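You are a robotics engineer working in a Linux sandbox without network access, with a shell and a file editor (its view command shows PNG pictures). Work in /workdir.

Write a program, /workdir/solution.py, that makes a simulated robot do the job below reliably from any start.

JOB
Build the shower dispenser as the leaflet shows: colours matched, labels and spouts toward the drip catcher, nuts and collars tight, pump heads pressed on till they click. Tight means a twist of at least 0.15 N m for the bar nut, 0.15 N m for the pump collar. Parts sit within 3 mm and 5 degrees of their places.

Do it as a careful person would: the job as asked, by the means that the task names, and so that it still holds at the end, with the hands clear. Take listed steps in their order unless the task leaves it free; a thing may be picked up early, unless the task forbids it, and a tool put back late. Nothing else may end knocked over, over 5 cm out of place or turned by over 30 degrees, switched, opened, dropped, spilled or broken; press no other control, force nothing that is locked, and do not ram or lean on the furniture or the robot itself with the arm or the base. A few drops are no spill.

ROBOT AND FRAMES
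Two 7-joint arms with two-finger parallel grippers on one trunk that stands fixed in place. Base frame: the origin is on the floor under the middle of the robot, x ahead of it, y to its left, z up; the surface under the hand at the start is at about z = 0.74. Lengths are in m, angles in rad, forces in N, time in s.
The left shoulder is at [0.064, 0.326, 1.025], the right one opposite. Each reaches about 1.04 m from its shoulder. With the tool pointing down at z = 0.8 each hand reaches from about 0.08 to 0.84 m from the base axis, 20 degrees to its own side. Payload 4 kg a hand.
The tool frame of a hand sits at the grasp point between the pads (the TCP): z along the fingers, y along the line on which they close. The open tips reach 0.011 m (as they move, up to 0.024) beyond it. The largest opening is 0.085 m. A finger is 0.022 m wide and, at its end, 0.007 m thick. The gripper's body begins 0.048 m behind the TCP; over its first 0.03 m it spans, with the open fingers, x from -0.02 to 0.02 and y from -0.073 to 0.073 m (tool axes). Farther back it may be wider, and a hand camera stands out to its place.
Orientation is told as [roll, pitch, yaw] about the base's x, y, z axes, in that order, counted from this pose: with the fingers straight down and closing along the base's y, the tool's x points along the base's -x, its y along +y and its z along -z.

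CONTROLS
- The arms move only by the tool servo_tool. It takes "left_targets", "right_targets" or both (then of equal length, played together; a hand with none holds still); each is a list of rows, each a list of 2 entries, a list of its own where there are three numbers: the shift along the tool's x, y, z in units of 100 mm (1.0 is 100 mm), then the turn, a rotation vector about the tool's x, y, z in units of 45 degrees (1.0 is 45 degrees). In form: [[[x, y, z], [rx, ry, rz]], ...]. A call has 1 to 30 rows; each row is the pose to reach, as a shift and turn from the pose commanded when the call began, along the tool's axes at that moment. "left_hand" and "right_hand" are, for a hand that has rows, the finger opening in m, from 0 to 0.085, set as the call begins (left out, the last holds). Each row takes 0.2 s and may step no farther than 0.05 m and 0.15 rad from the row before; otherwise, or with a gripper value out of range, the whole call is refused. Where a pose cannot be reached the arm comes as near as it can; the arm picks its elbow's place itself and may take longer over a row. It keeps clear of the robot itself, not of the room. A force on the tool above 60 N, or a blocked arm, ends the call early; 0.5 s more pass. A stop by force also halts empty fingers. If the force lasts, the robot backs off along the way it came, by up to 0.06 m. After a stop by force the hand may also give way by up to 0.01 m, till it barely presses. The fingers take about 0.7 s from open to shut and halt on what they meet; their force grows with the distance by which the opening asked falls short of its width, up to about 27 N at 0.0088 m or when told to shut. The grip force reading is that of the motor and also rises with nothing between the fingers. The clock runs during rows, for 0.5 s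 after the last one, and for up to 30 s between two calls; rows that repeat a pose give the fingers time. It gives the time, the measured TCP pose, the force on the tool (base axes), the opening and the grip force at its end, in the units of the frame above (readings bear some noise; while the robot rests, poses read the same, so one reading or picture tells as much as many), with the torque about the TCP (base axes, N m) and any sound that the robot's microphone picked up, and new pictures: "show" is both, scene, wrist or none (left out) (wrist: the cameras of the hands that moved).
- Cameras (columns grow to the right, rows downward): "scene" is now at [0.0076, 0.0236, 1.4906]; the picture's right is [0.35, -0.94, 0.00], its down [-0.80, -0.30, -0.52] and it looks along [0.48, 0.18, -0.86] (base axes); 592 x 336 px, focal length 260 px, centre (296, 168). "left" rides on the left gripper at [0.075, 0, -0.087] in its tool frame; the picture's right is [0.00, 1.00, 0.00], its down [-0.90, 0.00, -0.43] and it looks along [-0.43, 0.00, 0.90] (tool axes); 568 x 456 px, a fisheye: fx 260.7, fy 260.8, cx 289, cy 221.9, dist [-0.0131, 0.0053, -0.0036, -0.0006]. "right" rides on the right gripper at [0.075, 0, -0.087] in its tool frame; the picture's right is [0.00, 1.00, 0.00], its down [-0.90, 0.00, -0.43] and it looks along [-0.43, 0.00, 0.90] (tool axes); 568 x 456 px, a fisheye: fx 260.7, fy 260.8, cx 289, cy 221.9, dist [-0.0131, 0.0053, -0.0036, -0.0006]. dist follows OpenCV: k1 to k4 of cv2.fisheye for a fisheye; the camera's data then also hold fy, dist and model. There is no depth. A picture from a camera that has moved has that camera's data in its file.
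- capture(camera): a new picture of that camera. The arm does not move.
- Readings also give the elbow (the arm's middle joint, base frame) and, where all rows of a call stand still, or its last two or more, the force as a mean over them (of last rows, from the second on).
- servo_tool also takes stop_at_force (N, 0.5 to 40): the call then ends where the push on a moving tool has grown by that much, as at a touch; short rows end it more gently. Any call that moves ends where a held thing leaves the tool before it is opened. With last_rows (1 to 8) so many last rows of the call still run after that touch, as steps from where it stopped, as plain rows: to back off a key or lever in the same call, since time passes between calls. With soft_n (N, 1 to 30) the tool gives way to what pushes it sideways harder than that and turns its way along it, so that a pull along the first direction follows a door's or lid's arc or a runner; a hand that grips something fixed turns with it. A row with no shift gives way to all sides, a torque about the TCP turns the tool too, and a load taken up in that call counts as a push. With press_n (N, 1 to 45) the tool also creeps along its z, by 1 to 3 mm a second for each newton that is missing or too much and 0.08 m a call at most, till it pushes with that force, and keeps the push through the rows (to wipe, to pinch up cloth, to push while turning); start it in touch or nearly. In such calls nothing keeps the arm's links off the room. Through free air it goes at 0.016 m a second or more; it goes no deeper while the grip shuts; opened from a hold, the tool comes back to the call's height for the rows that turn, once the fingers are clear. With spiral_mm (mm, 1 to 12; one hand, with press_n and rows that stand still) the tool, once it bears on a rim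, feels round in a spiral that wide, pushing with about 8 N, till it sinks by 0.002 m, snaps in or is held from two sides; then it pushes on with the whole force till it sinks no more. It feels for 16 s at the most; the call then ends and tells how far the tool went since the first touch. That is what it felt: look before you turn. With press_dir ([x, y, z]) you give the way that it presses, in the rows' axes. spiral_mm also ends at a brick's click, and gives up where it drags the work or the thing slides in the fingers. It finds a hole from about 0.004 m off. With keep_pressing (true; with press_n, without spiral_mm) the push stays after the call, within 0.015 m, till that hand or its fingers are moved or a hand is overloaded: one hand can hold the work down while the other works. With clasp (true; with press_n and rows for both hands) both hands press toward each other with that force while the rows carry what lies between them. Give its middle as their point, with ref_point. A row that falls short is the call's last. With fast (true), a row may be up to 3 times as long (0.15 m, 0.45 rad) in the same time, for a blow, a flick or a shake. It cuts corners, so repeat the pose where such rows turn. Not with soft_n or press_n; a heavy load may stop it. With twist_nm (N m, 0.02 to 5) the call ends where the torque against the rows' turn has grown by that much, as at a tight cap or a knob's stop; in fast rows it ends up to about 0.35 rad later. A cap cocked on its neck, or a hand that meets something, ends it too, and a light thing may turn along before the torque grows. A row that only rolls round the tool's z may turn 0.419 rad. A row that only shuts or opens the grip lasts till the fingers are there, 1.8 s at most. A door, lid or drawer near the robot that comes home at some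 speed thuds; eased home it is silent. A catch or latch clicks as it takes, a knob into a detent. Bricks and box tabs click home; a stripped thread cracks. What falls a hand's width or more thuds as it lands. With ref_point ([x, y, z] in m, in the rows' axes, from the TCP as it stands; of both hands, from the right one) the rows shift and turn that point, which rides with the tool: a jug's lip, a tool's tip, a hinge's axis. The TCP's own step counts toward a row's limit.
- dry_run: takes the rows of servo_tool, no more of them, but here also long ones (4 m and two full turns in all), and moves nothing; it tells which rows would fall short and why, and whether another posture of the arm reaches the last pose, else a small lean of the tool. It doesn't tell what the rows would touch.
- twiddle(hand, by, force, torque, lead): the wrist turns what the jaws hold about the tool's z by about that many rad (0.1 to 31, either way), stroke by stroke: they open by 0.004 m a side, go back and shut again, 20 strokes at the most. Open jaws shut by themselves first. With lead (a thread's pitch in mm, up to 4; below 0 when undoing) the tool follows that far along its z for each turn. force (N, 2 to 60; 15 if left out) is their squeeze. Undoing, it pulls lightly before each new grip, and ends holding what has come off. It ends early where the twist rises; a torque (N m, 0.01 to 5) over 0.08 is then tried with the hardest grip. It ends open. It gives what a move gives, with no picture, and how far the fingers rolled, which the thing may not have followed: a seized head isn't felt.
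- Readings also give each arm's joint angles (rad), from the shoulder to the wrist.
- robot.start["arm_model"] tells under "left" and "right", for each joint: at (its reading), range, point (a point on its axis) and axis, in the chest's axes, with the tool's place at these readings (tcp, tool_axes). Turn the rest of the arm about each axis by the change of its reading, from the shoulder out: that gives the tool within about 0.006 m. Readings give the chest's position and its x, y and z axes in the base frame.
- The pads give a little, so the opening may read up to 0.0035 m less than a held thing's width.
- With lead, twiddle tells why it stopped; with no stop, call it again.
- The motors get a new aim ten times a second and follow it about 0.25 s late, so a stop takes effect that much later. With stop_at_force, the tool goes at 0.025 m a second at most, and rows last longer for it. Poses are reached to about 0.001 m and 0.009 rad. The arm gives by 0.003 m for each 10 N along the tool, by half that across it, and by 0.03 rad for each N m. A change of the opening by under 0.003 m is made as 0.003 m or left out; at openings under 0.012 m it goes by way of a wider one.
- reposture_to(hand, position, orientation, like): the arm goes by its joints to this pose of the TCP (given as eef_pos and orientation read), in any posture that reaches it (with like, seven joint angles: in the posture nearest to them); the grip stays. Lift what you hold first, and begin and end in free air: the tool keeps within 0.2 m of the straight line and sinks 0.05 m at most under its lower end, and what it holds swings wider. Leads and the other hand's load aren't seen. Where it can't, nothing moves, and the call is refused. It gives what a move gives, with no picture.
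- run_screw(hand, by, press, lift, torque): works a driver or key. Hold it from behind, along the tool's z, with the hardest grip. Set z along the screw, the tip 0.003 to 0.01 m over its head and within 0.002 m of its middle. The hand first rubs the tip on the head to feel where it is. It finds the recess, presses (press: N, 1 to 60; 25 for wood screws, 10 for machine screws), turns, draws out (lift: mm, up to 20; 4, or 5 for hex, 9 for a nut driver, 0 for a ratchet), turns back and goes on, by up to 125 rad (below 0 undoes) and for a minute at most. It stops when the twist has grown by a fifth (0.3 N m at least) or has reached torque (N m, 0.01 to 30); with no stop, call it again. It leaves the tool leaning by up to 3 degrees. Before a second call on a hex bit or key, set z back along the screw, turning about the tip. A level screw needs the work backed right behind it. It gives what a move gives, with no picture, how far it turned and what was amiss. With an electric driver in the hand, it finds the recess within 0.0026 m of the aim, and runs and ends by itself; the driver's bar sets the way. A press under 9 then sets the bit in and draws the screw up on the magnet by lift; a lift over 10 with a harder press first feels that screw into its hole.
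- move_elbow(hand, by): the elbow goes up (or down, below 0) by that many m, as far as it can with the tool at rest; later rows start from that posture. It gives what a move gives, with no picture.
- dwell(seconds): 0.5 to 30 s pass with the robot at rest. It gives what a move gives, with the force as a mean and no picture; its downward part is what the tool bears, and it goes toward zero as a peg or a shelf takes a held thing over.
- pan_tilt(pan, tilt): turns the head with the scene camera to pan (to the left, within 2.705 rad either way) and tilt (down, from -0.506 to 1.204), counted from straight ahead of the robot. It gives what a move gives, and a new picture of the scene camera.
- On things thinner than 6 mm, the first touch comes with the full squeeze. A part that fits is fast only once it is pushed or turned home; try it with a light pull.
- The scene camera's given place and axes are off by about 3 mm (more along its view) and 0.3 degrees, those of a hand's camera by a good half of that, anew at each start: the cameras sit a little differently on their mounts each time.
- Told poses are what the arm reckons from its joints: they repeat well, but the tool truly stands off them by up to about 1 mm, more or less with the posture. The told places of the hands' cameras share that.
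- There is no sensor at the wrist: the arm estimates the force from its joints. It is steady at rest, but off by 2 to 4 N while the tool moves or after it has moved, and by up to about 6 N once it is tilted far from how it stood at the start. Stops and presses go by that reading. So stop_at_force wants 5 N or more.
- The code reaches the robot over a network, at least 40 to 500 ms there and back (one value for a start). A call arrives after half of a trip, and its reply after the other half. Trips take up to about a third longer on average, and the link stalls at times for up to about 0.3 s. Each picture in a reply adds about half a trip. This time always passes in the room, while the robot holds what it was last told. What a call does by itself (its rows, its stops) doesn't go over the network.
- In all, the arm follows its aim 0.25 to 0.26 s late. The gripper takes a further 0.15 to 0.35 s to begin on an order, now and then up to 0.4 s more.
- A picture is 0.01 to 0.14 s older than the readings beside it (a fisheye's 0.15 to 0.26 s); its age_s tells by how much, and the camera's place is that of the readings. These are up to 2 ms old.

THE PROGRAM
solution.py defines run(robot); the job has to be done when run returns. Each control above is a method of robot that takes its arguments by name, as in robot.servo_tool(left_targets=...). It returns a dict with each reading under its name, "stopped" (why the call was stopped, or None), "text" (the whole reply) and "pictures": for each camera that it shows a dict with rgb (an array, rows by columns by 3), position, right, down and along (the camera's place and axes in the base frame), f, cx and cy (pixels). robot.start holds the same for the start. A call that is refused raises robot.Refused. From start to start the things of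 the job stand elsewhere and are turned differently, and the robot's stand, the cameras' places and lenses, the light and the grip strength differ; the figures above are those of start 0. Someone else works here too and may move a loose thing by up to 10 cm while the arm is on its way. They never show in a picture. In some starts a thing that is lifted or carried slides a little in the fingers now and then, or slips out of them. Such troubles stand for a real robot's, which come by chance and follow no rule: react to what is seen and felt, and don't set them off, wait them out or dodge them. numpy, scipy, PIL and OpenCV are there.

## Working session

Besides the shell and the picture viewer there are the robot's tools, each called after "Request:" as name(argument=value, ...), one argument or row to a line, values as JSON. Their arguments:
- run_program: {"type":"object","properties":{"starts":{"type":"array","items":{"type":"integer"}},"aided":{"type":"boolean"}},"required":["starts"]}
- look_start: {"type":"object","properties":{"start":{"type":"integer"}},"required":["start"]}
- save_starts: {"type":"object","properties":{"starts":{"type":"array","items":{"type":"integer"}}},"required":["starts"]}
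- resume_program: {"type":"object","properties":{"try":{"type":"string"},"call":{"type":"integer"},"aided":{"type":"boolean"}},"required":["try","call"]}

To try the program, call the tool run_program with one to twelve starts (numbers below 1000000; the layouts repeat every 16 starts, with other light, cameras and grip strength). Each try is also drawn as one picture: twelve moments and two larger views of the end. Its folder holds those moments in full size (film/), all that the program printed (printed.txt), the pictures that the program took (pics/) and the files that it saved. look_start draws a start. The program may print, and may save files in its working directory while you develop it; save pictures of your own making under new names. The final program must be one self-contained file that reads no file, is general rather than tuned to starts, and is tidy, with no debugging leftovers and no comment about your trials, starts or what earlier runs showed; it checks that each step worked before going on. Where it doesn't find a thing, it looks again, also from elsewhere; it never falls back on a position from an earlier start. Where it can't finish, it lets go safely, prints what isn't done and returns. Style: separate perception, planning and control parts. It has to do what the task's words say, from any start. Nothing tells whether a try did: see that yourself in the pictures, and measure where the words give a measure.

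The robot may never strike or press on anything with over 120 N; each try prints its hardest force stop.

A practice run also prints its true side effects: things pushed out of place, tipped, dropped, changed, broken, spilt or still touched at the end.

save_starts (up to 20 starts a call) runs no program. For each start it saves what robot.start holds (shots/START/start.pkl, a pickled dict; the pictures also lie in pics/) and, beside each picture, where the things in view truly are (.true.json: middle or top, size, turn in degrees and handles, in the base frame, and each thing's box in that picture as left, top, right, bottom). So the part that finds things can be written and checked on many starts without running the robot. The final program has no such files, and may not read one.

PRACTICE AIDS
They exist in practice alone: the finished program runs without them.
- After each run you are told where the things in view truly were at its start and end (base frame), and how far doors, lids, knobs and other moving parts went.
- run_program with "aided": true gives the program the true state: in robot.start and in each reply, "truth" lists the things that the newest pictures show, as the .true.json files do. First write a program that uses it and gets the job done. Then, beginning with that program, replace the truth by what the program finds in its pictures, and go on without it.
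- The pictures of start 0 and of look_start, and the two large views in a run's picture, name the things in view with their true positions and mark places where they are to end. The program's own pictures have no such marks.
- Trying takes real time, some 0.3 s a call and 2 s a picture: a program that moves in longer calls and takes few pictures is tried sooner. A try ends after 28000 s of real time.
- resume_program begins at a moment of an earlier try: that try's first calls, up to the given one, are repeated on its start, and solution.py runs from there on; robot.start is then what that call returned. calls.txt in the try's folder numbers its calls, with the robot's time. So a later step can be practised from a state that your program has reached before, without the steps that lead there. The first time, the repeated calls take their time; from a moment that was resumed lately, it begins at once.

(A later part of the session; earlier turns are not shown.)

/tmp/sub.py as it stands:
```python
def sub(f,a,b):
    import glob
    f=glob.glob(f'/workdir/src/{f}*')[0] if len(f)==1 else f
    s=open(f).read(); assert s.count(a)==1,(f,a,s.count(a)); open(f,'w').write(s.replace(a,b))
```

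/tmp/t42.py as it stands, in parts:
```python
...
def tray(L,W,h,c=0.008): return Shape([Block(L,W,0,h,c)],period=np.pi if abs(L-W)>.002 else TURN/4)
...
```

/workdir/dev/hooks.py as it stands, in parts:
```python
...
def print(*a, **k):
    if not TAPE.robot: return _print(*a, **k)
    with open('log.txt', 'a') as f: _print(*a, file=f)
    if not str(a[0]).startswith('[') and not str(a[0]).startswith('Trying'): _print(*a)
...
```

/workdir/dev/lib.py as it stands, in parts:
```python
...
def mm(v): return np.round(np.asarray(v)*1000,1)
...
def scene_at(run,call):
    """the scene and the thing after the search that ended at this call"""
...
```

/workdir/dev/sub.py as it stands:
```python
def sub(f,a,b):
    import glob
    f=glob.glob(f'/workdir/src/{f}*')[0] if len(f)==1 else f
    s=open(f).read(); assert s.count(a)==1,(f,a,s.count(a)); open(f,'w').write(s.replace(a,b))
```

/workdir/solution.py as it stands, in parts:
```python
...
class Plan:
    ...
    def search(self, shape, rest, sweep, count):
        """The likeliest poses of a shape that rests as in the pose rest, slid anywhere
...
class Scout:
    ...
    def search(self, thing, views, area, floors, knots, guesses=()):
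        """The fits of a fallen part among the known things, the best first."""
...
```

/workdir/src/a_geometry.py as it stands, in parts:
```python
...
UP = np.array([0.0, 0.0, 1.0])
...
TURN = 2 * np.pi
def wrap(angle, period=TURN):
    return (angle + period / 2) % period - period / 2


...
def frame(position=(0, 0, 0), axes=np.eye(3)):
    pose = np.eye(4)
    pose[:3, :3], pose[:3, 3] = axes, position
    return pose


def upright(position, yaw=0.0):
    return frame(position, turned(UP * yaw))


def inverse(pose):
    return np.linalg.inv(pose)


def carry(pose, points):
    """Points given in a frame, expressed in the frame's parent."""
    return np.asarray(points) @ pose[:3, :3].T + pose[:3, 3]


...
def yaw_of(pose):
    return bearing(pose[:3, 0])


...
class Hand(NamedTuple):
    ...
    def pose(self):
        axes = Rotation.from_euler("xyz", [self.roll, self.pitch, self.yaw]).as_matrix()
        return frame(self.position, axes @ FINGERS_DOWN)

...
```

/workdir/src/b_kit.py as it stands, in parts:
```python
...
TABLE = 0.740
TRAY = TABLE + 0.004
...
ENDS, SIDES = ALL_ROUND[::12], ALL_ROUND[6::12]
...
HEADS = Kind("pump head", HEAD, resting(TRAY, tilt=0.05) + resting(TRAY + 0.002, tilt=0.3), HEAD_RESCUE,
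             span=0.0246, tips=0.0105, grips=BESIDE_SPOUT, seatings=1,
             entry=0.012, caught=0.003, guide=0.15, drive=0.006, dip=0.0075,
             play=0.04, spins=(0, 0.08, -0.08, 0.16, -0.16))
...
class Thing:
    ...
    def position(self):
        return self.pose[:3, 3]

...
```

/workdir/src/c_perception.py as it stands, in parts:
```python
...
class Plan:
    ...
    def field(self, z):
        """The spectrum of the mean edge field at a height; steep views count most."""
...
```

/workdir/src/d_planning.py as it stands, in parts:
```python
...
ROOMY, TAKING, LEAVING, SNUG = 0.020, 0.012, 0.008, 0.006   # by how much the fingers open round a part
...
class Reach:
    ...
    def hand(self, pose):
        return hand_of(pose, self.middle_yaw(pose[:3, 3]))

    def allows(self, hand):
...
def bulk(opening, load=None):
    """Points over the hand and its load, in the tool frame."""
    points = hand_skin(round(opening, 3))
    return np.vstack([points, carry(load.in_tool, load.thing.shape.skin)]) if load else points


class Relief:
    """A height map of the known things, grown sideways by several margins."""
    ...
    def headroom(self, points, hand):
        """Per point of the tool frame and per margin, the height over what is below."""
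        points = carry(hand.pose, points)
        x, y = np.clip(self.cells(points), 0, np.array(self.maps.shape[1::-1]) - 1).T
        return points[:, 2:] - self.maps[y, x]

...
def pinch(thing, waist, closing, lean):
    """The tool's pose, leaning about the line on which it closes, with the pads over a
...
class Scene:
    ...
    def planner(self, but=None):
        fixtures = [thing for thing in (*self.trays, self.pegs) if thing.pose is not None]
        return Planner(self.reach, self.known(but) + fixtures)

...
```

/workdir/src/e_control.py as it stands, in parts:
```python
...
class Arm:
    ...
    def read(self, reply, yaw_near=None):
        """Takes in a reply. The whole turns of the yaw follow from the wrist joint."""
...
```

```bash
cd /workdir && cat > /tmp/t74.py <<'E'
exec(open('/tmp/t68.py').read().split("if __name__")[0])
for run,call in [('030_start105',500),('030_start115',357),('028_start57',757),('029_start108',917)]:
    S,t,a=scene_at(run,call); P=S.planner(but=t); print(run); rescue=t.kind.rescue; with_thing=Relief([*P.things,t]); up=t.pose[2,:3]; out=[]
    for (rank, waist), closing in product(enumerate(rescue.waists), rescue.closings):
        slope=abs(up@closing)
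        if t.kind is HEADS and slope<.25: closing,slope=(closing - up * (up @ closing)) / np.sqrt(1 - slope ** 2), 0
        if slope>.55: continue
        for lean,off in product(P.STEEP_LEANS,(0,-.006,.006)):
            tool,span,depth=pinch(t,np.array(waist),closing,lean); tool=tool@frame((off,0,0)); hand=S.reach.hand(tool); B=bulk(span+SNUG)
            hr=with_thing.headroom(B,hand)[:,0]; rise=max(0.0015-hr.min(),0)
            out.append((round(rise*1000),rank,closing.round(1),lean,off,round(span,3),round(depth,3),S.reach.allows(hand),mm(B[hr.argmin()]),mm(carry(inverse(S.stand.pose)@tool,B[hr.argmin()]))))
    for o in sorted(out,key=lambda o:o[0])[:7]: print('  ',*o)
E
dev/py /tmp/t74.py
```

```text
030_start105
   2 0 [-0.   1.  -0.2] -0.3 -0.006 0.064 0.009 False [ 11.  -43.   16.2] [130.8 -56.9  10.2]
   3 0 [ 0.  -1.   0.2] 1.0 0.006 0.064 0.011 False [-11.  -43.   16.2] [ 44.5 -57.7   9. ]
   4 0 [-0.   1.  -0.2] -0.3 0 0.064 0.009 False [ 11.  -43.   16.2] [131.4 -62.6   8.4]
   4 0 [-0.   1.  -0.2] -0.58 -0.006 0.064 0.011 False [ 11.  -43.   16.2] [130.5 -53.4   7.8]
   4 0 [-0.   1.  -0.2] -0.7 -0.006 0.064 0.011 False [ 11.  -43.   16.2] [130.3 -52.1   7.9]
   4 0 [ 0.  -1.   0.2] 0.6 0.006 0.064 0.011 False [-11.  -43.   16.2] [ 44.9 -61.7   7.7]
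   4 0 [ 0.  -1.   0.2] 0.87 0.006 0.064 0.011 False [-11.  -43.   16.2] [ 44.6 -58.9   8.4]
030_start115
   27 0 [0. 0. 1.] -0.3 0 0.023 0.011 True [ 11.  -18.5  23.7] [-10.3 -70.5   3.7]
   27 0 [-0. -0. -1.] 0.3 0 0.023 0.011 True [-11.   18.5  23.7] [-10.3 -70.5   3.7]
   28 0 [0. 0. 1.] -0.3 -0.006 0.023 0.011 True [-19.5  45.5 -14.3] [ -2.8 -27.4  74.2]
   28 0 [0. 0. 1.] -0.3 0.006 0.023 0.011 True [  0.  -22.5  23.7] [ -4.3 -72.5   3.3]
   28 0 [-0. -0. -1.] 0.3 -0.006 0.023 0.011 True [ 0.  22.5 23.7] [ -4.3 -72.5   3.3]
   28 0 [-0. -0. -1.] 0.3 0.006 0.023 0.011 True [ 19.5 -45.5 -14.3] [ -2.8 -27.4  74.2]
   34 0 [0. 0. 1.] 0.0 0.006 0.023 0.011 True [-19.5  45.5 -14.3] [ -6.4 -25.9  68.5]
028_start57
   7 1 [-0.5 -0.9  0. ] -0.3 0.006 0.033 0.011 True [-59. -20. -80.] [ 72.5  19.4 119.9]
   14 0 [-0.5 -0.9  0. ] -0.3 0.006 0.033 0.011 True [-59. -20. -80.] [ 72.5  19.4 112.9]
   16 1 [0.5 0.9 0. ] 0.6 -0.006 0.033 0.011 True [11.  19.5 22.7] [71.2 32.8 10.3]
   17 1 [0.7 0.7 0. ] 0.6 0 0.033 0.011 True [ -59.   -14.3 -120. ] [118.6 166.   91.9]
   20 1 [0.5 0.9 0. ] 0.3 0 0.033 0.011 True [ 65.3  14.  -80. ] [ 80.1   8.7 123.5]
   20 1 [0.5 0.9 0. ] 0.3 -0.006 0.033 0.011 True [ 70.7  14.  -80. ] [ 80.    9.2 123.3]
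   21 1 [0.5 0.9 0. ] 0.87 -0.006 0.033 0.011 True [ -22.2  -33.3 -131.7] [104.5 176.9  87.3]
029_start108
   89 0 [-0.1  1.  -0. ] 0.3 0.006 0.064 0.011 True [-11.  -43.    5.4] [-356.5 -102.9   19.4]
   89 0 [ 0.1 -1.   0. ] -0.3 -0.006 0.064 0.011 True [11.  35.   5.4] [-348.5 -102.1   19.4]
   91 0 [-0.1  1.  -0. ] 0.6 0.006 0.064 0.011 False [-11.  -43.    5.4] [-356.5 -102.7   17.9]
   91 0 [ 0.1 -1.   0. ] -0.58 -0.006 0.064 0.011 False [11.  35.   5.4] [-348.6 -101.9   18. ]
   91 0 [ 0.1 -1.   0. ] -0.7 -0.006 0.064 0.011 False [11.  35.   5.4] [-348.6 -101.7   17.4]
   92 0 [-0.1  1.  -0. ] 0.87 0.006 0.064 0.011 False [-11.  -43.    5.4] [-356.6 -102.1   16.6]
   92 0 [-0.1  1.  -0. ] 1.0 0.006 0.064 0.011 False [-11.  -43.    5.4] [-356.6 -101.7   16.1]
```

```bash
cd /workdir && dev/build final && cat > dev/lint.py <<'E'
import ast,re,collections
src=open('/workdir/solution.py').read(); tree=ast.parse(src)
words=collections.Counter(re.findall(r'[A-Za-z_]\w*',re.sub(r'"""[\s\S]*?"""|#.*','',src)))
print('once:',[w for w,c in words.items() if c==1 and (re.search(rf'(def|class) {w}\b|^\s*(\w+, )*{w}(, \w+)* =|^\s+{w}: |import .*\b{w}\b|self\.{w} =',src,re.M))])
for f in ast.walk(tree):
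    if isinstance(f,ast.FunctionDef):
        loads={n.id for n in ast.walk(f) if isinstance(n,ast.Name) and isinstance(n.ctx,ast.Load)}
        un={n.id for n in ast.walk(f) if isinstance(n,ast.Name) and isinstance(n.ctx,ast.Store)}|{a.arg for a in f.args.args}
        if un-loads-{'_','self'}: print('unused',f.name,un-loads-{'_','self'})
L=src.split('\n'); print(len(L),'lines'); 
for i,l in enumerate(L):
    if len(l)>110: print(i+1,len(l),l.strip()[:70])
E
python3 dev/lint.py
```

```text
once: ['numpy', '__post_init__', '__str__']
unused look {'close'}
2276 lines
159 111 return np.unique([(a, b, z) for a, b in zip(x, y) for z in np.linspace
469 135 ((0, 0, 0.017), (0, -0.036, 0.017), (0, -0.052, 0.017)), (*ENDS, *SIDE
820 114 moved = carry(inverse(pose) @ found.pose, [(0, 0, 0), (0, 0, shape.top
821 117 slid.append((found.score * min(found.seen / max(firm.seen, 0.01) + 0.2
901 112 layers = [(levels == level, self.field(heights[levels == level].mean()
1430 113 return option.cost + sum((option.pose[:3, 1] @ other[:3, 1]) ** 2 * op
1550 112 on_tray = carry(pose, list(product((-0.015, 0.03, 0.075), np.linspace(
```

```bash
cd /workdir && cat > /tmp/e4.py <<'E'
from sub import sub
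sub('a', '''        return np.unique([(a, b, z) for a, b in zip(x, y) for z in np.linspace(self.bottom, self.top, levels)],
                         axis=0)''', '''        heights = np.linspace(self.bottom, self.top, levels)
        return np.unique([(a, b, z) for a, b in zip(x, y) for z in heights], axis=0)''')
sub('b', '''    ((0, 0, 0.017), (0, -0.036, 0.017), (0, -0.052, 0.017)), (*ENDS, *SIDES, UP, -UP), (UP,''',
'''    tuple((0, y, 0.017) for y in (0, -0.036, -0.052)),
    (*ENDS, *SIDES, UP, -UP), (UP,''')
sub('c', '''    slid, downward = [], (-1, 0, 1) if firm.score > 0.6 else range(-1, 5)
''', '''    slid, ends = [], np.array([(0, 0, 0), (0, 0, shape.top)])
    downward = (-1, 0, 1) if firm.score > 0.6 else range(-1, 5)
''')
sub('c', '''        moved = carry(inverse(pose) @ found.pose, [(0, 0, 0), (0, 0, shape.top)]) - [(0, 0, 0), (0, 0, shape.top)]
        slid.append((found.score * min(found.seen / max(firm.seen, 0.01) + 0.2, 1) - 5 * np.abs(moved).max(), found))
''', '''        moved = np.abs(carry(inverse(pose) @ found.pose, ends) - ends).max()
        slid.append((found.score * min(found.seen / max(firm.seen, 0.01) + 0.2, 1) - 5 * moved, found))
''')
sub('c', '''        levels = np.round(heights / 0.008)
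        layers = [(levels == level, self.field(heights[levels == level].mean())) for level in np.unique(levels)]
''', '''        tiers = np.round(heights / 0.008)
        layers = [(tiers == tier, self.field(heights[tiers == tier].mean())) for tier in np.unique(tiers)]
''')
sub('c', '''            product = 0
            for chosen, transform in layers:''', '''            spectrum = 0
            for chosen, transform in layers:''')
sub('c', '''                product = product + transform * np.conj(fft2(stamp))
            score = ifft2(product)''', '''                spectrum = spectrum + transform * np.conj(fft2(stamp))
            score = ifft2(spectrum)''')
sub('d', '''            return option.cost + sum((option.pose[:3, 1] @ other[:3, 1]) ** 2 * option.pose[:3, 2] @ other[:3, 2]
                                     for other in shunned)
''', '''            _, closing, fingers = option.pose[:3, :3].T
            return option.cost + sum((closing @ other[:3, 1]) ** 2 * (fingers @ other[:3, 2])
                                     for other in shunned)
''')
sub('d', '''        pose = upright(tray.position + 0.001 * UP, wrap(yaw_of(tray.pose), TURN / 4))
        away = np.sign(tray.position[1] - self.stand.position[1])
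        on_tray = carry(pose, list(product((-0.015, 0.03, 0.075), np.linspace(-0.07, 0.07, 5), [TRAY - TABLE])))
''', '''        pose = upright(tray.position + 0.001 * UP, wrap(yaw_of(tray.pose), TURN / 4))
        away = np.sign(tray.position[1] - self.stand.position[1])
        grid = product((-0.015, 0.03, 0.075), np.linspace(-0.085, 0.085, 5), [TRAY - TABLE])
        on_tray = carry(pose, list(grid))
''')
E
dev/py /tmp/e4.py && dev/build final && python3 dev/lint.py && dev/build && dev/py /tmp/t7.py 19 23 2>&1 | cut -c1-330
```

```text
once: ['numpy', '__post_init__', '__str__']
unused look {'close'}
2280 lines
   [array([0.429, 0.521, 0.74 ]), array([ 0.438, -0.085,  0.74 ])] 0.618
19 24s min score 0.60 cat 0.8|fla 0.2|fla 0.2|fla 0.2|bar 0.2|nut 0.1|nut 0.1|rin 0.2|rin 0.2|rin 0.2|cor 0.0|cor 0.6 p0.15|cor 1.2 p0.30|col 0.3|col 0.2|col 0.2|hea 0.4|hea 0.8|hea! 1.9A
   [array([0.439, 0.651, 0.74 ]), array([ 0.429, -0.001,  0.74 ])] 0.611
23 20s min score 0.65 cat 1.5|fla 0.1|fla 0.1|fla 0.1|bar 0.2|nut 0.1|nut 0.1|rin 0.2|rin 0.2|rin 0.2|cor 0.0|cor 0.0|cor 0.0|col 0.3|col 0.3|col 0.3|hea 0.1|hea 0.1|hea! 0.7 p0.15
```

Request:
run_program(
  starts=[118,128,129,130,131,133,134,135,136,137,138,139],
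  aided=true,
)

```text
start 118: the program ran to its end; ended at 2138 s after 571 calls; force stops 0; side effects: none; picture: runs/032_start118/film.png
truly, at the start (base frame, m): dispenser stand middle [0.484, 0.226, 0.804], turned 11.0 degrees; drip catcher middle [0.468, 0.542, 0.753], turned -86.0 degrees; locking bar middle [0.393, 0.537, 0.76], turned -86.0 degrees; shampoo flask middle [0.563, 0.464, 0.808], turned -86.0 degrees; marker ring middle [0.376, -0.073, 0.748], turned -87.0 degrees; pump core middle [0.591, -0.02, 0.812], turned -87.0 degrees; conditioner flask middle [0.551, 0.633, 0.808], turned -86.0 degrees; marker ring middle [0.38, -0.138, 0.748], turned -87.0 degrees; pump core middle [0.595, -0.09, 0.812], turned -87.0 degrees; shower gel flask middle [0.557, 0.549, 0.808], turned -86.0 degrees; marker ring middle [0.372, -0.008, 0.748], turned -87.0 degrees; pump core middle [0.599, -0.16, 0.812], turned -87.0 degrees; bar nut middle [0.383, -0.2, 0.75], turned -87.0 degrees; bar nut middle [0.448, -0.197, 0.75], turned -87.0 degrees; pump collar middle [0.437, -0.004, 0.753], turned -87.0 degrees; pump head middle [0.506, -0.033, 0.755], turned -87.0 degrees
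truly, at the end (base frame, m): dispenser stand middle [0.484, 0.226, 0.804], turned 10.0 degrees; drip catcher middle [0.491, 0.19, 0.761], turned -170.0 degrees; locking bar middle [0.48, 0.253, 0.853], turned -169.0 degrees; shampoo flask middle [0.409, 0.24, 0.816], turned 10.0 degrees; marker ring middle [0.409, 0.24, 0.861], turned -31.0 degrees; pump core middle [0.408, 0.24, 0.844], turned -80.0 degrees; conditioner flask middle [0.479, 0.252, 0.816], turned 11.0 degrees; marker ring middle [0.48, 0.253, 0.861], turned -21.0 degrees; pump core middle [0.479, 0.252, 0.844], turned -48.0 degrees; shower gel flask middle [0.551, 0.265, 0.816], turned 10.0 degrees; marker ring middle [0.551, 0.264, 0.861], turned -20.0 degrees; pump core middle [0.551, 0.265, 0.844], turned -50.0 degrees; bar nut middle [0.6, 0.274, 0.863], turned 7.0 degrees; bar nut middle [0.36, 0.23, 0.863], turned -66.0 degrees; pump collar middle [0.409, 0.24, 0.876], turned -57.0 degrees; pump head middle [0.483, 0.232, 0.91], turned 10.0 degrees

start 128: the program ran to its end; ended at 1718 s after 448 calls; force stops 0; side effects: none; picture: runs/032_start128/film.png
truly, at the start (base frame, m): dispenser stand middle [0.419, 0.262, 0.804], turned 69.0 degrees; drip catcher middle [0.416, 0.569, 0.753], turned -90.0 degrees; locking bar middle [0.341, 0.569, 0.76], turned -90.0 degrees; shampoo flask middle [0.506, 0.484, 0.808], turned -90.0 degrees; marker ring middle [0.327, -0.02, 0.748], turned -90.0 degrees; pump core middle [0.545, 0.02, 0.812], turned -90.0 degrees; conditioner flask middle [0.506, 0.654, 0.808], turned -90.0 degrees; marker ring middle [0.327, -0.085, 0.748], turned -90.0 degrees; pump core middle [0.545, -0.05, 0.812], turned -90.0 degrees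; shower gel flask middle [0.506, 0.569, 0.808], turned -90.0 degrees; marker ring middle [0.327, 0.045, 0.748], turned -90.0 degrees; pump core middle [0.545, -0.12, 0.812], turned -90.0 degrees; bar nut middle [0.327, -0.148, 0.75], turned -90.0 degrees; bar nut middle [0.392, -0.148, 0.75], turned -90.0 degrees; pump collar middle [0.392, 0.045, 0.753], turned -90.0 degrees; pump head middle [0.46, 0.012, 0.755], turned -90.0 degrees
truly, at the end (base frame, m): dispenser stand middle [0.42, 0.262, 0.804], turned 69.0 degrees; drip catcher middle [0.454, 0.25, 0.761], turned -111.0 degrees; locking bar middle [0.396, 0.273, 0.853], turned -111.0 degrees; shampoo flask middle [0.37, 0.204, 0.816], turned 69.0 degrees; marker ring middle [0.369, 0.205, 0.861], turned -21.0 degrees; pump core middle [0.37, 0.204, 0.844], turned -82.0 degrees; conditioner flask middle [0.395, 0.272, 0.816], turned 70.0 degrees; marker ring middle [0.395, 0.272, 0.861], turned -96.0 degrees; pump core middle [0.395, 0.272, 0.844], turned -50.0 degrees; shower gel flask middle [0.42, 0.339, 0.816], turned 71.0 degrees; marker ring middle [0.42, 0.339, 0.861], turned -8.0 degrees; pump core middle [0.421, 0.339, 0.844], turned -50.0 degrees; bar nut middle [0.351, 0.158, 0.863], turned -115.0 degrees; bar nut middle [0.438, 0.386, 0.863], turned -9.0 degrees; pump collar middle [0.37, 0.204, 0.876], turned -55.0 degrees; pump head middle [0.439, 0.332, 0.91], turned 70.0 degrees

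start 129: the program ran to its end; ended at 1617 s after 426 calls; force stops 0; side effects: none; picture: runs/032_start129/film.png
truly, at the start (base frame, m): dispenser stand middle [0.45, 0.269, 0.804], turned -23.0 degrees; drip catcher middle [0.419, 0.621, 0.753], turned -88.0 degrees; locking bar middle [0.344, 0.619, 0.76], turned -88.0 degrees; shampoo flask middle [0.512, 0.54, 0.808], turned -88.0 degrees; marker ring middle [0.327, 0.03, 0.748], turned -90.0 degrees; pump core middle [0.545, 0.07, 0.812], turned -90.0 degrees; conditioner flask middle [0.506, 0.709, 0.808], turned -88.0 degrees; marker ring middle [0.327, -0.035, 0.748], turned -90.0 degrees; pump core middle [0.545, 0.0, 0.812], turned -90.0 degrees; shower gel flask middle [0.509, 0.625, 0.808], turned -88.0 degrees; marker ring middle [0.327, 0.095, 0.748], turned -90.0 degrees; pump core middle [0.545, -0.07, 0.812], turned -90.0 degrees; bar nut middle [0.327, -0.098, 0.75], turned -90.0 degrees; bar nut middle [0.392, -0.098, 0.75], turned -90.0 degrees; pump collar middle [0.392, 0.095, 0.753], turned -90.0 degrees; pump head middle [0.46, 0.062, 0.755], turned -90.0 degrees
truly, at the end (base frame, m): dispenser stand middle [0.45, 0.269, 0.804], turned -23.0 degrees; drip catcher middle [0.435, 0.237, 0.761], turned 156.0 degrees; locking bar middle [0.462, 0.294, 0.853], turned 157.0 degrees; shampoo flask middle [0.395, 0.323, 0.816], turned -23.0 degrees; marker ring middle [0.395, 0.323, 0.861], turned -84.0 degrees; pump core middle [0.395, 0.323, 0.844], turned -69.0 degrees; conditioner flask middle [0.461, 0.294, 0.816], turned -24.0 degrees; marker ring middle [0.461, 0.294, 0.861], turned -84.0 degrees; pump core middle [0.461, 0.294, 0.844], turned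 -68.0 degrees; shower gel flask middle [0.527, 0.266, 0.816], turned -23.0 degrees; marker ring middle [0.528, 0.265, 0.861], turned -52.0 degrees; pump core middle [0.527, 0.265, 0.844], turned -53.0 degrees; bar nut middle [0.573, 0.246, 0.863], turned -58.0 degrees; bar nut middle [0.349, 0.342, 0.863], turned -58.0 degrees; pump collar middle [0.527, 0.266, 0.876], turned -95.0 degrees; pump head middle [0.387, 0.304, 0.909], turned -23.0 degrees

start 130: the program ran to its end; ended at 1939 s after 524 calls; force stops 0; side effects: none; picture: runs/032_start130/film.png
truly, at the start (base frame, m): dispenser stand middle [0.507, 0.106, 0.804], turned -101.0 degrees; drip catcher middle [0.465, 0.42, 0.753], turned -90.0 degrees; locking bar middle [0.39, 0.42, 0.76], turned -90.0 degrees; shampoo flask middle [0.555, 0.335, 0.808], turned -90.0 degrees; marker ring middle [0.377, -0.17, 0.748], turned -90.0 degrees; pump core middle [0.595, -0.13, 0.812], turned -90.0 degrees; conditioner flask middle [0.555, 0.505, 0.808], turned -90.0 degrees; marker ring middle [0.377, -0.235, 0.748], turned -90.0 degrees; pump core middle [0.595, -0.2, 0.812], turned -90.0 degrees; shower gel flask middle [0.555, 0.42, 0.808], turned -90.0 degrees; marker ring middle [0.377, -0.105, 0.748], turned -90.0 degrees; pump core middle [0.595, -0.27, 0.812], turned -90.0 degrees; bar nut middle [0.377, -0.298, 0.75], turned -90.0 degrees; bar nut middle [0.442, -0.298, 0.75], turned -90.0 degrees; pump collar middle [0.442, -0.105, 0.753], turned -90.0 degrees; pump head middle [0.51, -0.138, 0.755], turned -90.0 degrees
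truly, at the end (base frame, m): dispenser stand middle [0.506, 0.106, 0.804], turned -101.0 degrees; drip catcher middle [0.471, 0.112, 0.761], turned 79.0 degrees; locking bar middle [0.532, 0.1, 0.853], turned -101.0 degrees; shampoo flask middle [0.546, 0.171, 0.816], turned -100.0 degrees; marker ring middle [0.546, 0.171, 0.861], turned -100.0 degrees; conditioner flask middle [0.533, 0.1, 0.816], turned -100.0 degrees; marker ring middle [0.533, 0.101, 0.861], turned -71.0 degrees; pump core middle [0.533, 0.1, 0.844], turned -70.0 degrees; shower gel flask middle [0.52, 0.029, 0.816], turned -100.0 degrees; marker ring middle [0.519, 0.029, 0.861], turned -101.0 degrees; pump core middle [0.52, 0.03, 0.844], turned -70.0 degrees; bar nut middle [0.556, 0.22, 0.863], turned -10.0 degrees; bar nut middle [0.51, -0.019, 0.863], turned -107.0 degrees; pump collar middle [0.546, 0.171, 0.876], turned -66.0 degrees; pump head middle [0.527, 0.174, 0.909], turned -101.0 degrees; pump collar middle [0.52, 0.029, 0.876], turned -27.0 degrees

start 131: the program ran to its end; ended at 1930 s after 512 calls; force stops 0; side effects: none; picture: runs/032_start131/film.png
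truly, at the start (base frame, m): dispenser stand middle [0.449, 0.211, 0.804], turned 44.0 degrees; drip catcher middle [0.407, 0.554, 0.753], turned 92.0 degrees; locking bar middle [0.34, 0.52, 0.76], turned -90.0 degrees; shampoo flask middle [0.505, 0.435, 0.808], turned -90.0 degrees; marker ring middle [0.336, -0.056, 0.748], turned -90.0 degrees; pump core middle [0.554, -0.015, 0.812], turned -90.0 degrees; conditioner flask middle [0.505, 0.605, 0.808], turned -90.0 degrees; marker ring middle [0.336, -0.121, 0.748], turned -90.0 degrees; pump core middle [0.554, -0.085, 0.812], turned -90.0 degrees; shower gel flask middle [0.505, 0.52, 0.808], turned -90.0 degrees; marker ring middle [0.336, 0.009, 0.748], turned -90.0 degrees; pump core middle [0.554, -0.155, 0.812], turned -90.0 degrees; bar nut middle [0.336, -0.184, 0.75], turned -90.0 degrees; bar nut middle [0.401, -0.184, 0.75], turned -90.0 degrees; pump collar middle [0.401, 0.009, 0.753], turned -90.0 degrees; pump head middle [0.469, -0.024, 0.755], turned -90.0 degrees
truly, at the end (base frame, m): dispenser stand middle [0.449, 0.211, 0.804], turned 44.0 degrees; drip catcher middle [0.475, 0.185, 0.761], turned 44.0 degrees; locking bar middle [0.431, 0.23, 0.853], turned -136.0 degrees; shampoo flask middle [0.378, 0.18, 0.816], turned 46.0 degrees; marker ring middle [0.378, 0.18, 0.861], turned -33.0 degrees; pump core middle [0.379, 0.18, 0.844], turned -88.0 degrees; conditioner flask middle [0.43, 0.23, 0.816], turned 43.0 degrees; marker ring middle [0.43, 0.23, 0.861], turned -100.0 degrees; pump core middle [0.482, 0.279, 0.844], turned -44.0 degrees; shower gel flask middle [0.482, 0.28, 0.816], turned 44.0 degrees; marker ring middle [0.482, 0.28, 0.861], turned -31.0 degrees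; pump core middle [0.43, 0.23, 0.844], turned -60.0 degrees; bar nut middle [0.343, 0.145, 0.863], turned -4.0 degrees; bar nut middle [0.518, 0.315, 0.863], turned 10.0 degrees; pump collar middle [0.378, 0.18, 0.876], turned -59.0 degrees; pump head middle [0.393, 0.165, 0.909], turned 44.0 degrees

start 133: the program ran to its end; ended at 1775 s after 433 calls; force stops 0; side effects: none; picture: runs/032_start133/film.png
truly, at the start (base frame, m): dispenser stand middle [0.463, 0.141, 0.804], turned -153.0 degrees; drip catcher middle [0.468, 0.455, 0.753], turned -90.0 degrees; locking bar middle [0.393, 0.455, 0.76], turned -90.0 degrees; shampoo flask middle [0.559, 0.371, 0.808], turned -90.0 degrees; marker ring middle [0.377, -0.12, 0.748], turned -90.0 degrees; pump core middle [0.595, -0.08, 0.812], turned -90.0 degrees; conditioner flask middle [0.558, 0.541, 0.808], turned -90.0 degrees; marker ring middle [0.377, -0.185, 0.748], turned -90.0 degrees; pump core middle [0.595, -0.15, 0.812], turned -90.0 degrees; shower gel flask middle [0.558, 0.456, 0.808], turned -90.0 degrees; marker ring middle [0.377, -0.055, 0.748], turned -90.0 degrees; pump core middle [0.595, -0.22, 0.812], turned -90.0 degrees; bar nut middle [0.377, -0.248, 0.75], turned -90.0 degrees; bar nut middle [0.442, -0.248, 0.75], turned -90.0 degrees; pump collar middle [0.442, -0.055, 0.753], turned -90.0 degrees; pump head middle [0.51, -0.088, 0.755], turned -90.0 degrees
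truly, at the end (base frame, m): dispenser stand middle [0.463, 0.141, 0.804], turned -153.0 degrees; drip catcher middle [0.447, 0.173, 0.761], turned -153.0 degrees; locking bar middle [0.476, 0.116, 0.853], turned -153.0 degrees; shampoo flask middle [0.539, 0.149, 0.816], turned -152.0 degrees; marker ring middle [0.539, 0.149, 0.861], turned -33.0 degrees; pump core middle [0.54, 0.148, 0.844], turned -78.0 degrees; conditioner flask middle [0.475, 0.117, 0.816], turned -152.0 degrees; marker ring middle [0.475, 0.117, 0.861], turned -46.0 degrees; pump core middle [0.476, 0.116, 0.844], turned -77.0 degrees; shower gel flask middle [0.411, 0.085, 0.816], turned -152.0 degrees; marker ring middle [0.411, 0.085, 0.861], turned -48.0 degrees; pump core middle [0.41, 0.084, 0.844], turned -78.0 degrees; bar nut middle [0.584, 0.171, 0.863], turned -35.0 degrees; bar nut middle [0.366, 0.062, 0.863], turned -68.0 degrees; pump collar middle [0.539, 0.149, 0.876], turned -68.0 degrees; pump head middle [0.531, 0.166, 0.909], turned -154.0 degrees

start 134: the program ran to its end; ended at 1697 s after 426 calls; force stops 0; side effects: none; picture: runs/032_start134/film.png
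truly, at the start (base frame, m): dispenser stand middle [0.484, 0.226, 0.804], turned 11.0 degrees; drip catcher middle [0.468, 0.542, 0.753], turned -86.0 degrees; locking bar middle [0.393, 0.537, 0.76], turned -86.0 degrees; shampoo flask middle [0.563, 0.464, 0.808], turned -86.0 degrees; marker ring middle [0.376, -0.073, 0.748], turned -87.0 degrees; pump core middle [0.591, -0.02, 0.812], turned -87.0 degrees; conditioner flask middle [0.551, 0.633, 0.808], turned -86.0 degrees; marker ring middle [0.38, -0.138, 0.748], turned -87.0 degrees; pump core middle [0.595, -0.09, 0.812], turned -87.0 degrees; shower gel flask middle [0.557, 0.549, 0.808], turned -86.0 degrees; marker ring middle [0.372, -0.008, 0.748], turned -87.0 degrees; pump core middle [0.599, -0.16, 0.812], turned -87.0 degrees; bar nut middle [0.383, -0.2, 0.75], turned -87.0 degrees; bar nut middle [0.448, -0.197, 0.75], turned -87.0 degrees; pump collar middle [0.437, -0.004, 0.753], turned -87.0 degrees; pump head middle [0.506, -0.033, 0.755], turned -87.0 degrees
truly, at the end (base frame, m): dispenser stand middle [0.484, 0.227, 0.804], turned 11.0 degrees; drip catcher middle [0.491, 0.192, 0.761], turned -169.0 degrees; locking bar middle [0.479, 0.253, 0.853], turned -169.0 degrees; shampoo flask middle [0.408, 0.239, 0.816], turned 12.0 degrees; marker ring middle [0.408, 0.239, 0.861], turned -39.0 degrees; pump core middle [0.408, 0.238, 0.844], turned -78.0 degrees; conditioner flask middle [0.478, 0.253, 0.816], turned 11.0 degrees; marker ring middle [0.479, 0.252, 0.861], turned -77.0 degrees; pump core middle [0.478, 0.253, 0.844], turned -48.0 degrees; shower gel flask middle [0.549, 0.267, 0.816], turned 12.0 degrees; marker ring middle [0.549, 0.268, 0.861], turned -47.0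 degrees; pump core middle [0.55, 0.267, 0.844], turned -47.0 degrees; bar nut middle [0.598, 0.277, 0.863], turned 11.0 degrees; bar nut middle [0.359, 0.229, 0.863], turned -66.0 degrees; pump collar middle [0.408, 0.239, 0.876], turned -94.0 degrees; pump head middle [0.482, 0.233, 0.909], turned 11.0 degrees

start 135: the program ran to its end; ended at 1770 s after 425 calls; force stops 0; side effects: none; picture: runs/032_start135/film.png
truly, at the start (base frame, m): dispenser stand middle [0.436, 0.308, 0.804], turned -92.0 degrees; drip catcher middle [0.424, 0.651, 0.753], turned -89.0 degrees; locking bar middle [0.349, 0.649, 0.76], turned -89.0 degrees; shampoo flask middle [0.516, 0.568, 0.808], turned -89.0 degrees; marker ring middle [0.327, 0.03, 0.748], turned -90.0 degrees; pump core middle [0.545, 0.07, 0.812], turned -90.0 degrees; conditioner flask middle [0.512, 0.738, 0.808], turned -89.0 degrees; marker ring middle [0.327, -0.035, 0.748], turned -90.0 degrees; pump core middle [0.545, 0.0, 0.812], turned -90.0 degrees; shower gel flask middle [0.514, 0.653, 0.808], turned -89.0 degrees; marker ring middle [0.327, 0.095, 0.748], turned -90.0 degrees; pump core middle [0.545, -0.07, 0.812], turned -90.0 degrees; bar nut middle [0.327, -0.098, 0.75], turned -90.0 degrees; bar nut middle [0.392, -0.098, 0.75], turned -90.0 degrees; pump collar middle [0.392, 0.095, 0.753], turned -90.0 degrees; pump head middle [0.46, 0.062, 0.755], turned -90.0 degrees
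truly, at the end (base frame, m): dispenser stand middle [0.435, 0.308, 0.804], turned -92.0 degrees; drip catcher middle [0.399, 0.31, 0.761], turned 88.0 degrees; locking bar middle [0.462, 0.306, 0.853], turned 87.0 degrees; shampoo flask middle [0.465, 0.379, 0.816], turned -92.0 degrees; marker ring middle [0.465, 0.379, 0.861], turned -3.0 degrees; pump core middle [0.466, 0.378, 0.844], turned -46.0 degrees; conditioner flask middle [0.463, 0.307, 0.816], turned -91.0 degrees; marker ring middle [0.463, 0.307, 0.861], turned -79.0 degrees; pump core middle [0.463, 0.307, 0.844], turned -61.0 degrees; shower gel flask middle [0.459, 0.235, 0.816], turned -92.0 degrees; marker ring middle [0.458, 0.236, 0.861], turned -93.0 degrees; pump core middle [0.459, 0.234, 0.844], turned -63.0 degrees; bar nut middle [0.467, 0.429, 0.863], turned 44.0 degrees; bar nut middle [0.457, 0.185, 0.863], turned -82.0 degrees; pump collar middle [0.465, 0.379, 0.876], turned -52.0 degrees; pump head middle [0.446, 0.379, 0.909], turned -93.0 degrees

start 136: the program ran to its end; ended at 1623 s after 397 calls; force stops 0; side effects: none; picture: runs/032_start136/film.png
truly, at the start (base frame, m): dispenser stand middle [0.394, 0.202, 0.804], turned -169.0 degrees; drip catcher middle [0.367, 0.47, 0.753], turned -89.0 degrees; locking bar middle [0.292, 0.469, 0.76], turned -89.0 degrees; shampoo flask middle [0.459, 0.386, 0.808], turned -89.0 degrees; marker ring middle [0.281, -0.112, 0.748], turned -91.0 degrees; pump core middle [0.5, -0.076, 0.812], turned -91.0 degrees; conditioner flask middle [0.456, 0.556, 0.808], turned -89.0 degrees; marker ring middle [0.28, -0.177, 0.748], turned -91.0 degrees; pump core middle [0.498, -0.146, 0.812], turned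 -91.0 degrees; shower gel flask middle [0.457, 0.471, 0.808], turned -89.0 degrees; marker ring middle [0.282, -0.047, 0.748], turned -91.0 degrees; pump core middle [0.497, -0.216, 0.812], turned -91.0 degrees; bar nut middle [0.279, -0.24, 0.75], turned -91.0 degrees; bar nut middle [0.344, -0.241, 0.75], turned -91.0 degrees; pump collar middle [0.347, -0.048, 0.753], turned -91.0 degrees; pump head middle [0.414, -0.082, 0.755], turned -91.0 degrees
truly, at the end (base frame, m): dispenser stand middle [0.394, 0.202, 0.804], turned -169.0 degrees; drip catcher middle [0.387, 0.238, 0.761], turned -169.0 degrees; locking bar middle [0.399, 0.176, 0.853], turned -169.0 degrees; shampoo flask middle [0.47, 0.19, 0.816], turned -169.0 degrees; marker ring middle [0.281, -0.112, 0.748], turned -91.0 degrees; pump core middle [0.5, -0.076, 0.812], turned -91.0 degrees; conditioner flask middle [0.399, 0.176, 0.816], turned -169.0 degrees; marker ring middle [0.28, -0.177, 0.748], turned -91.0 degrees; pump core middle [0.498, -0.146, 0.812], turned -91.0 degrees; shower gel flask middle [0.328, 0.162, 0.816], turned -169.0 degrees; marker ring middle [0.282, -0.047, 0.748], turned -91.0 degrees; pump core middle [0.497, -0.216, 0.812], turned -91.0 degrees; bar nut middle [0.519, 0.199, 0.863], turned -39.0 degrees; bar nut middle [0.322, -0.245, 0.756], turned -80.0 degrees; pump collar middle [0.347, -0.048, 0.753], turned -91.0 degrees; pump head middle [0.414, -0.082, 0.755], turned -91.0 degrees
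Stopped: something is in the hand's way. Not done: nut, orange ring, green ring, blue ring, pump core, pump core, pump core, collar, collar, collar, pump head, pump head, pump head.

start 137: the program ran to its end; ended at 1773 s after 484 calls; force stops 0; side effects: none; picture: runs/032_start137/film.png
truly, at the start (base frame, m): dispenser stand middle [0.448, 0.266, 0.804], turned -128.0 degrees; drip catcher middle [0.415, 0.57, 0.753], turned -90.0 degrees; locking bar middle [0.34, 0.57, 0.76], turned -90.0 degrees; shampoo flask middle [0.505, 0.485, 0.808], turned -90.0 degrees; marker ring middle [0.327, -0.02, 0.748], turned -90.0 degrees; pump core middle [0.545, 0.02, 0.812], turned -90.0 degrees; conditioner flask middle [0.505, 0.655, 0.808], turned -90.0 degrees; marker ring middle [0.327, -0.085, 0.748], turned -90.0 degrees; pump core middle [0.545, -0.05, 0.812], turned -90.0 degrees; shower gel flask middle [0.505, 0.57, 0.808], turned -90.0 degrees; marker ring middle [0.327, 0.045, 0.748], turned -90.0 degrees; pump core middle [0.545, -0.12, 0.812], turned -90.0 degrees; bar nut middle [0.327, -0.148, 0.75], turned -90.0 degrees; bar nut middle [0.392, -0.148, 0.75], turned -90.0 degrees; pump collar middle [0.392, 0.045, 0.753], turned -90.0 degrees; pump head middle [0.46, 0.012, 0.755], turned -90.0 degrees
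truly, at the end (base frame, m): dispenser stand middle [0.448, 0.266, 0.804], turned -128.0 degrees; drip catcher middle [0.42, 0.287, 0.761], turned -128.0 degrees; locking bar middle [0.47, 0.249, 0.853], turned -128.0 degrees; shampoo flask middle [0.514, 0.306, 0.816], turned -128.0 degrees; marker ring middle [0.514, 0.306, 0.861], turned -23.0 degrees; pump core middle [0.514, 0.305, 0.844], turned -68.0 degrees; conditioner flask middle [0.469, 0.249, 0.816], turned -126.0 degrees; marker ring middle [0.469, 0.249, 0.861], turned -69.0 degrees; pump core middle [0.47, 0.249, 0.844], turned -51.0 degrees; shower gel flask middle [0.425, 0.193, 0.816], turned -127.0 degrees; marker ring middle [0.425, 0.193, 0.861], turned -39.0 degrees; pump core middle [0.425, 0.193, 0.844], turned -67.0 degrees; bar nut middle [0.544, 0.345, 0.863], turned -13.0 degrees; bar nut middle [0.394, 0.153, 0.863], turned -87.0 degrees; pump collar middle [0.514, 0.306, 0.876], turned -75.0 degrees; pump head middle [0.498, 0.317, 0.909], turned -128.0 degrees

start 138: the program ran to its end; ended at 1596 s after 421 calls; force stops 0; side effects: none; picture: runs/032_start138/film.png
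truly, at the start (base frame, m): dispenser stand middle [0.451, 0.217, 0.804], turned -20.0 degrees; drip catcher middle [0.415, 0.52, 0.753], turned -90.0 degrees; locking bar middle [0.34, 0.52, 0.76], turned -90.0 degrees; shampoo flask middle [0.505, 0.435, 0.808], turned -90.0 degrees; marker ring middle [0.327, -0.07, 0.748], turned -90.0 degrees; pump core middle [0.545, -0.03, 0.812], turned -90.0 degrees; conditioner flask middle [0.505, 0.605, 0.808], turned -90.0 degrees; marker ring middle [0.327, -0.135, 0.748], turned -90.0 degrees; pump core middle [0.545, -0.1, 0.812], turned -90.0 degrees; shower gel flask middle [0.505, 0.52, 0.808], turned -90.0 degrees; marker ring middle [0.327, -0.005, 0.748], turned -90.0 degrees; pump core middle [0.545, -0.17, 0.812], turned -90.0 degrees; bar nut middle [0.327, -0.198, 0.75], turned -90.0 degrees; bar nut middle [0.392, -0.198, 0.75], turned -90.0 degrees; pump collar middle [0.392, -0.005, 0.753], turned -90.0 degrees; pump head middle [0.46, -0.038, 0.755], turned -90.0 degrees
truly, at the end (base frame, m): dispenser stand middle [0.451, 0.218, 0.804], turned -20.0 degrees; drip catcher middle [0.439, 0.184, 0.761], turned 160.0 degrees; locking bar middle [0.461, 0.244, 0.853], turned 160.0 degrees; shampoo flask middle [0.392, 0.268, 0.816], turned -20.0 degrees; marker ring middle [0.392, 0.268, 0.861], turned -83.0 degrees; pump core middle [0.392, 0.268, 0.844], turned -66.0 degrees; conditioner flask middle [0.46, 0.243, 0.816], turned -19.0 degrees; marker ring middle [0.46, 0.244, 0.861], turned -80.0 degrees; pump core middle [0.461, 0.244, 0.844], turned -49.0 degrees; shower gel flask middle [0.528, 0.219, 0.816], turned -19.0 degrees; marker ring middle [0.528, 0.219, 0.861], turned -62.0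 degrees; pump core middle [0.527, 0.219, 0.844], turned -64.0 degrees; bar nut middle [0.345, 0.285, 0.863], turned -39.0 degrees; bar nut middle [0.575, 0.202, 0.863], turned -73.0 degrees; pump collar middle [0.392, 0.268, 0.876], turned -86.0 degrees; pump head middle [0.385, 0.249, 0.909], turned -20.0 degrees

start 139: the program ran to its end; ended at 2085 s after 583 calls; force stops 0; side effects: none; picture: runs/032_start139/film.png
truly, at the start (base frame, m): dispenser stand middle [0.547, 0.277, 0.804], turned 12.0 degrees; drip catcher middle [0.517, 0.584, 0.753], turned -83.0 degrees; locking bar middle [0.442, 0.557, 0.76], turned -87.0 degrees; shampoo flask middle [0.611, 0.48, 0.808], turned -87.0 degrees; marker ring middle [0.427, -0.02, 0.748], turned -90.0 degrees; pump core middle [0.645, 0.02, 0.812], turned -90.0 degrees; conditioner flask middle [0.603, 0.65, 0.808], turned -87.0 degrees; marker ring middle [0.427, -0.085, 0.748], turned -90.0 degrees; pump core middle [0.645, -0.05, 0.812], turned -90.0 degrees; shower gel flask middle [0.607, 0.565, 0.808], turned -87.0 degrees; marker ring middle [0.427, 0.045, 0.748], turned -90.0 degrees; pump core middle [0.645, -0.12, 0.812], turned -90.0 degrees; bar nut middle [0.427, -0.148, 0.75], turned -90.0 degrees; bar nut middle [0.492, -0.148, 0.75], turned -90.0 degrees; pump collar middle [0.492, 0.045, 0.753], turned -90.0 degrees; pump head middle [0.56, 0.012, 0.755], turned -90.0 degrees
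truly, at the end (base frame, m): dispenser stand middle [0.547, 0.277, 0.804], turned 12.0 degrees; drip catcher middle [0.554, 0.242, 0.761], turned -168.0 degrees; locking bar middle [0.542, 0.303, 0.853], turned -167.0 degrees; shampoo flask middle [0.471, 0.288, 0.816], turned 13.0 degrees; marker ring middle [0.471, 0.288, 0.861], turned -48.0 degrees; pump core middle [0.471, 0.289, 0.844], turned -62.0 degrees; conditioner flask middle [0.541, 0.303, 0.816], turned 14.0 degrees; marker ring middle [0.542, 0.304, 0.861], turned -48.0 degrees; pump core middle [0.542, 0.303, 0.844], turned -61.0 degrees; shower gel flask middle [0.612, 0.32, 0.816], turned 12.0 degrees; marker ring middle [0.612, 0.32, 0.861], turned -18.0 degrees; pump core middle [0.613, 0.321, 0.844], turned -40.0 degrees; bar nut middle [0.422, 0.277, 0.863], turned -51.0 degrees; bar nut middle [0.661, 0.33, 0.863], turned -5.0 degrees; pump collar middle [0.471, 0.288, 0.876], turned -82.0 degrees; pump head middle [0.56, 0.013, 0.755], turned -89.0 degrees
Stopped: the collar doesn't go onto its seat. Not done: collar, pump head, pump head, pump head.
```

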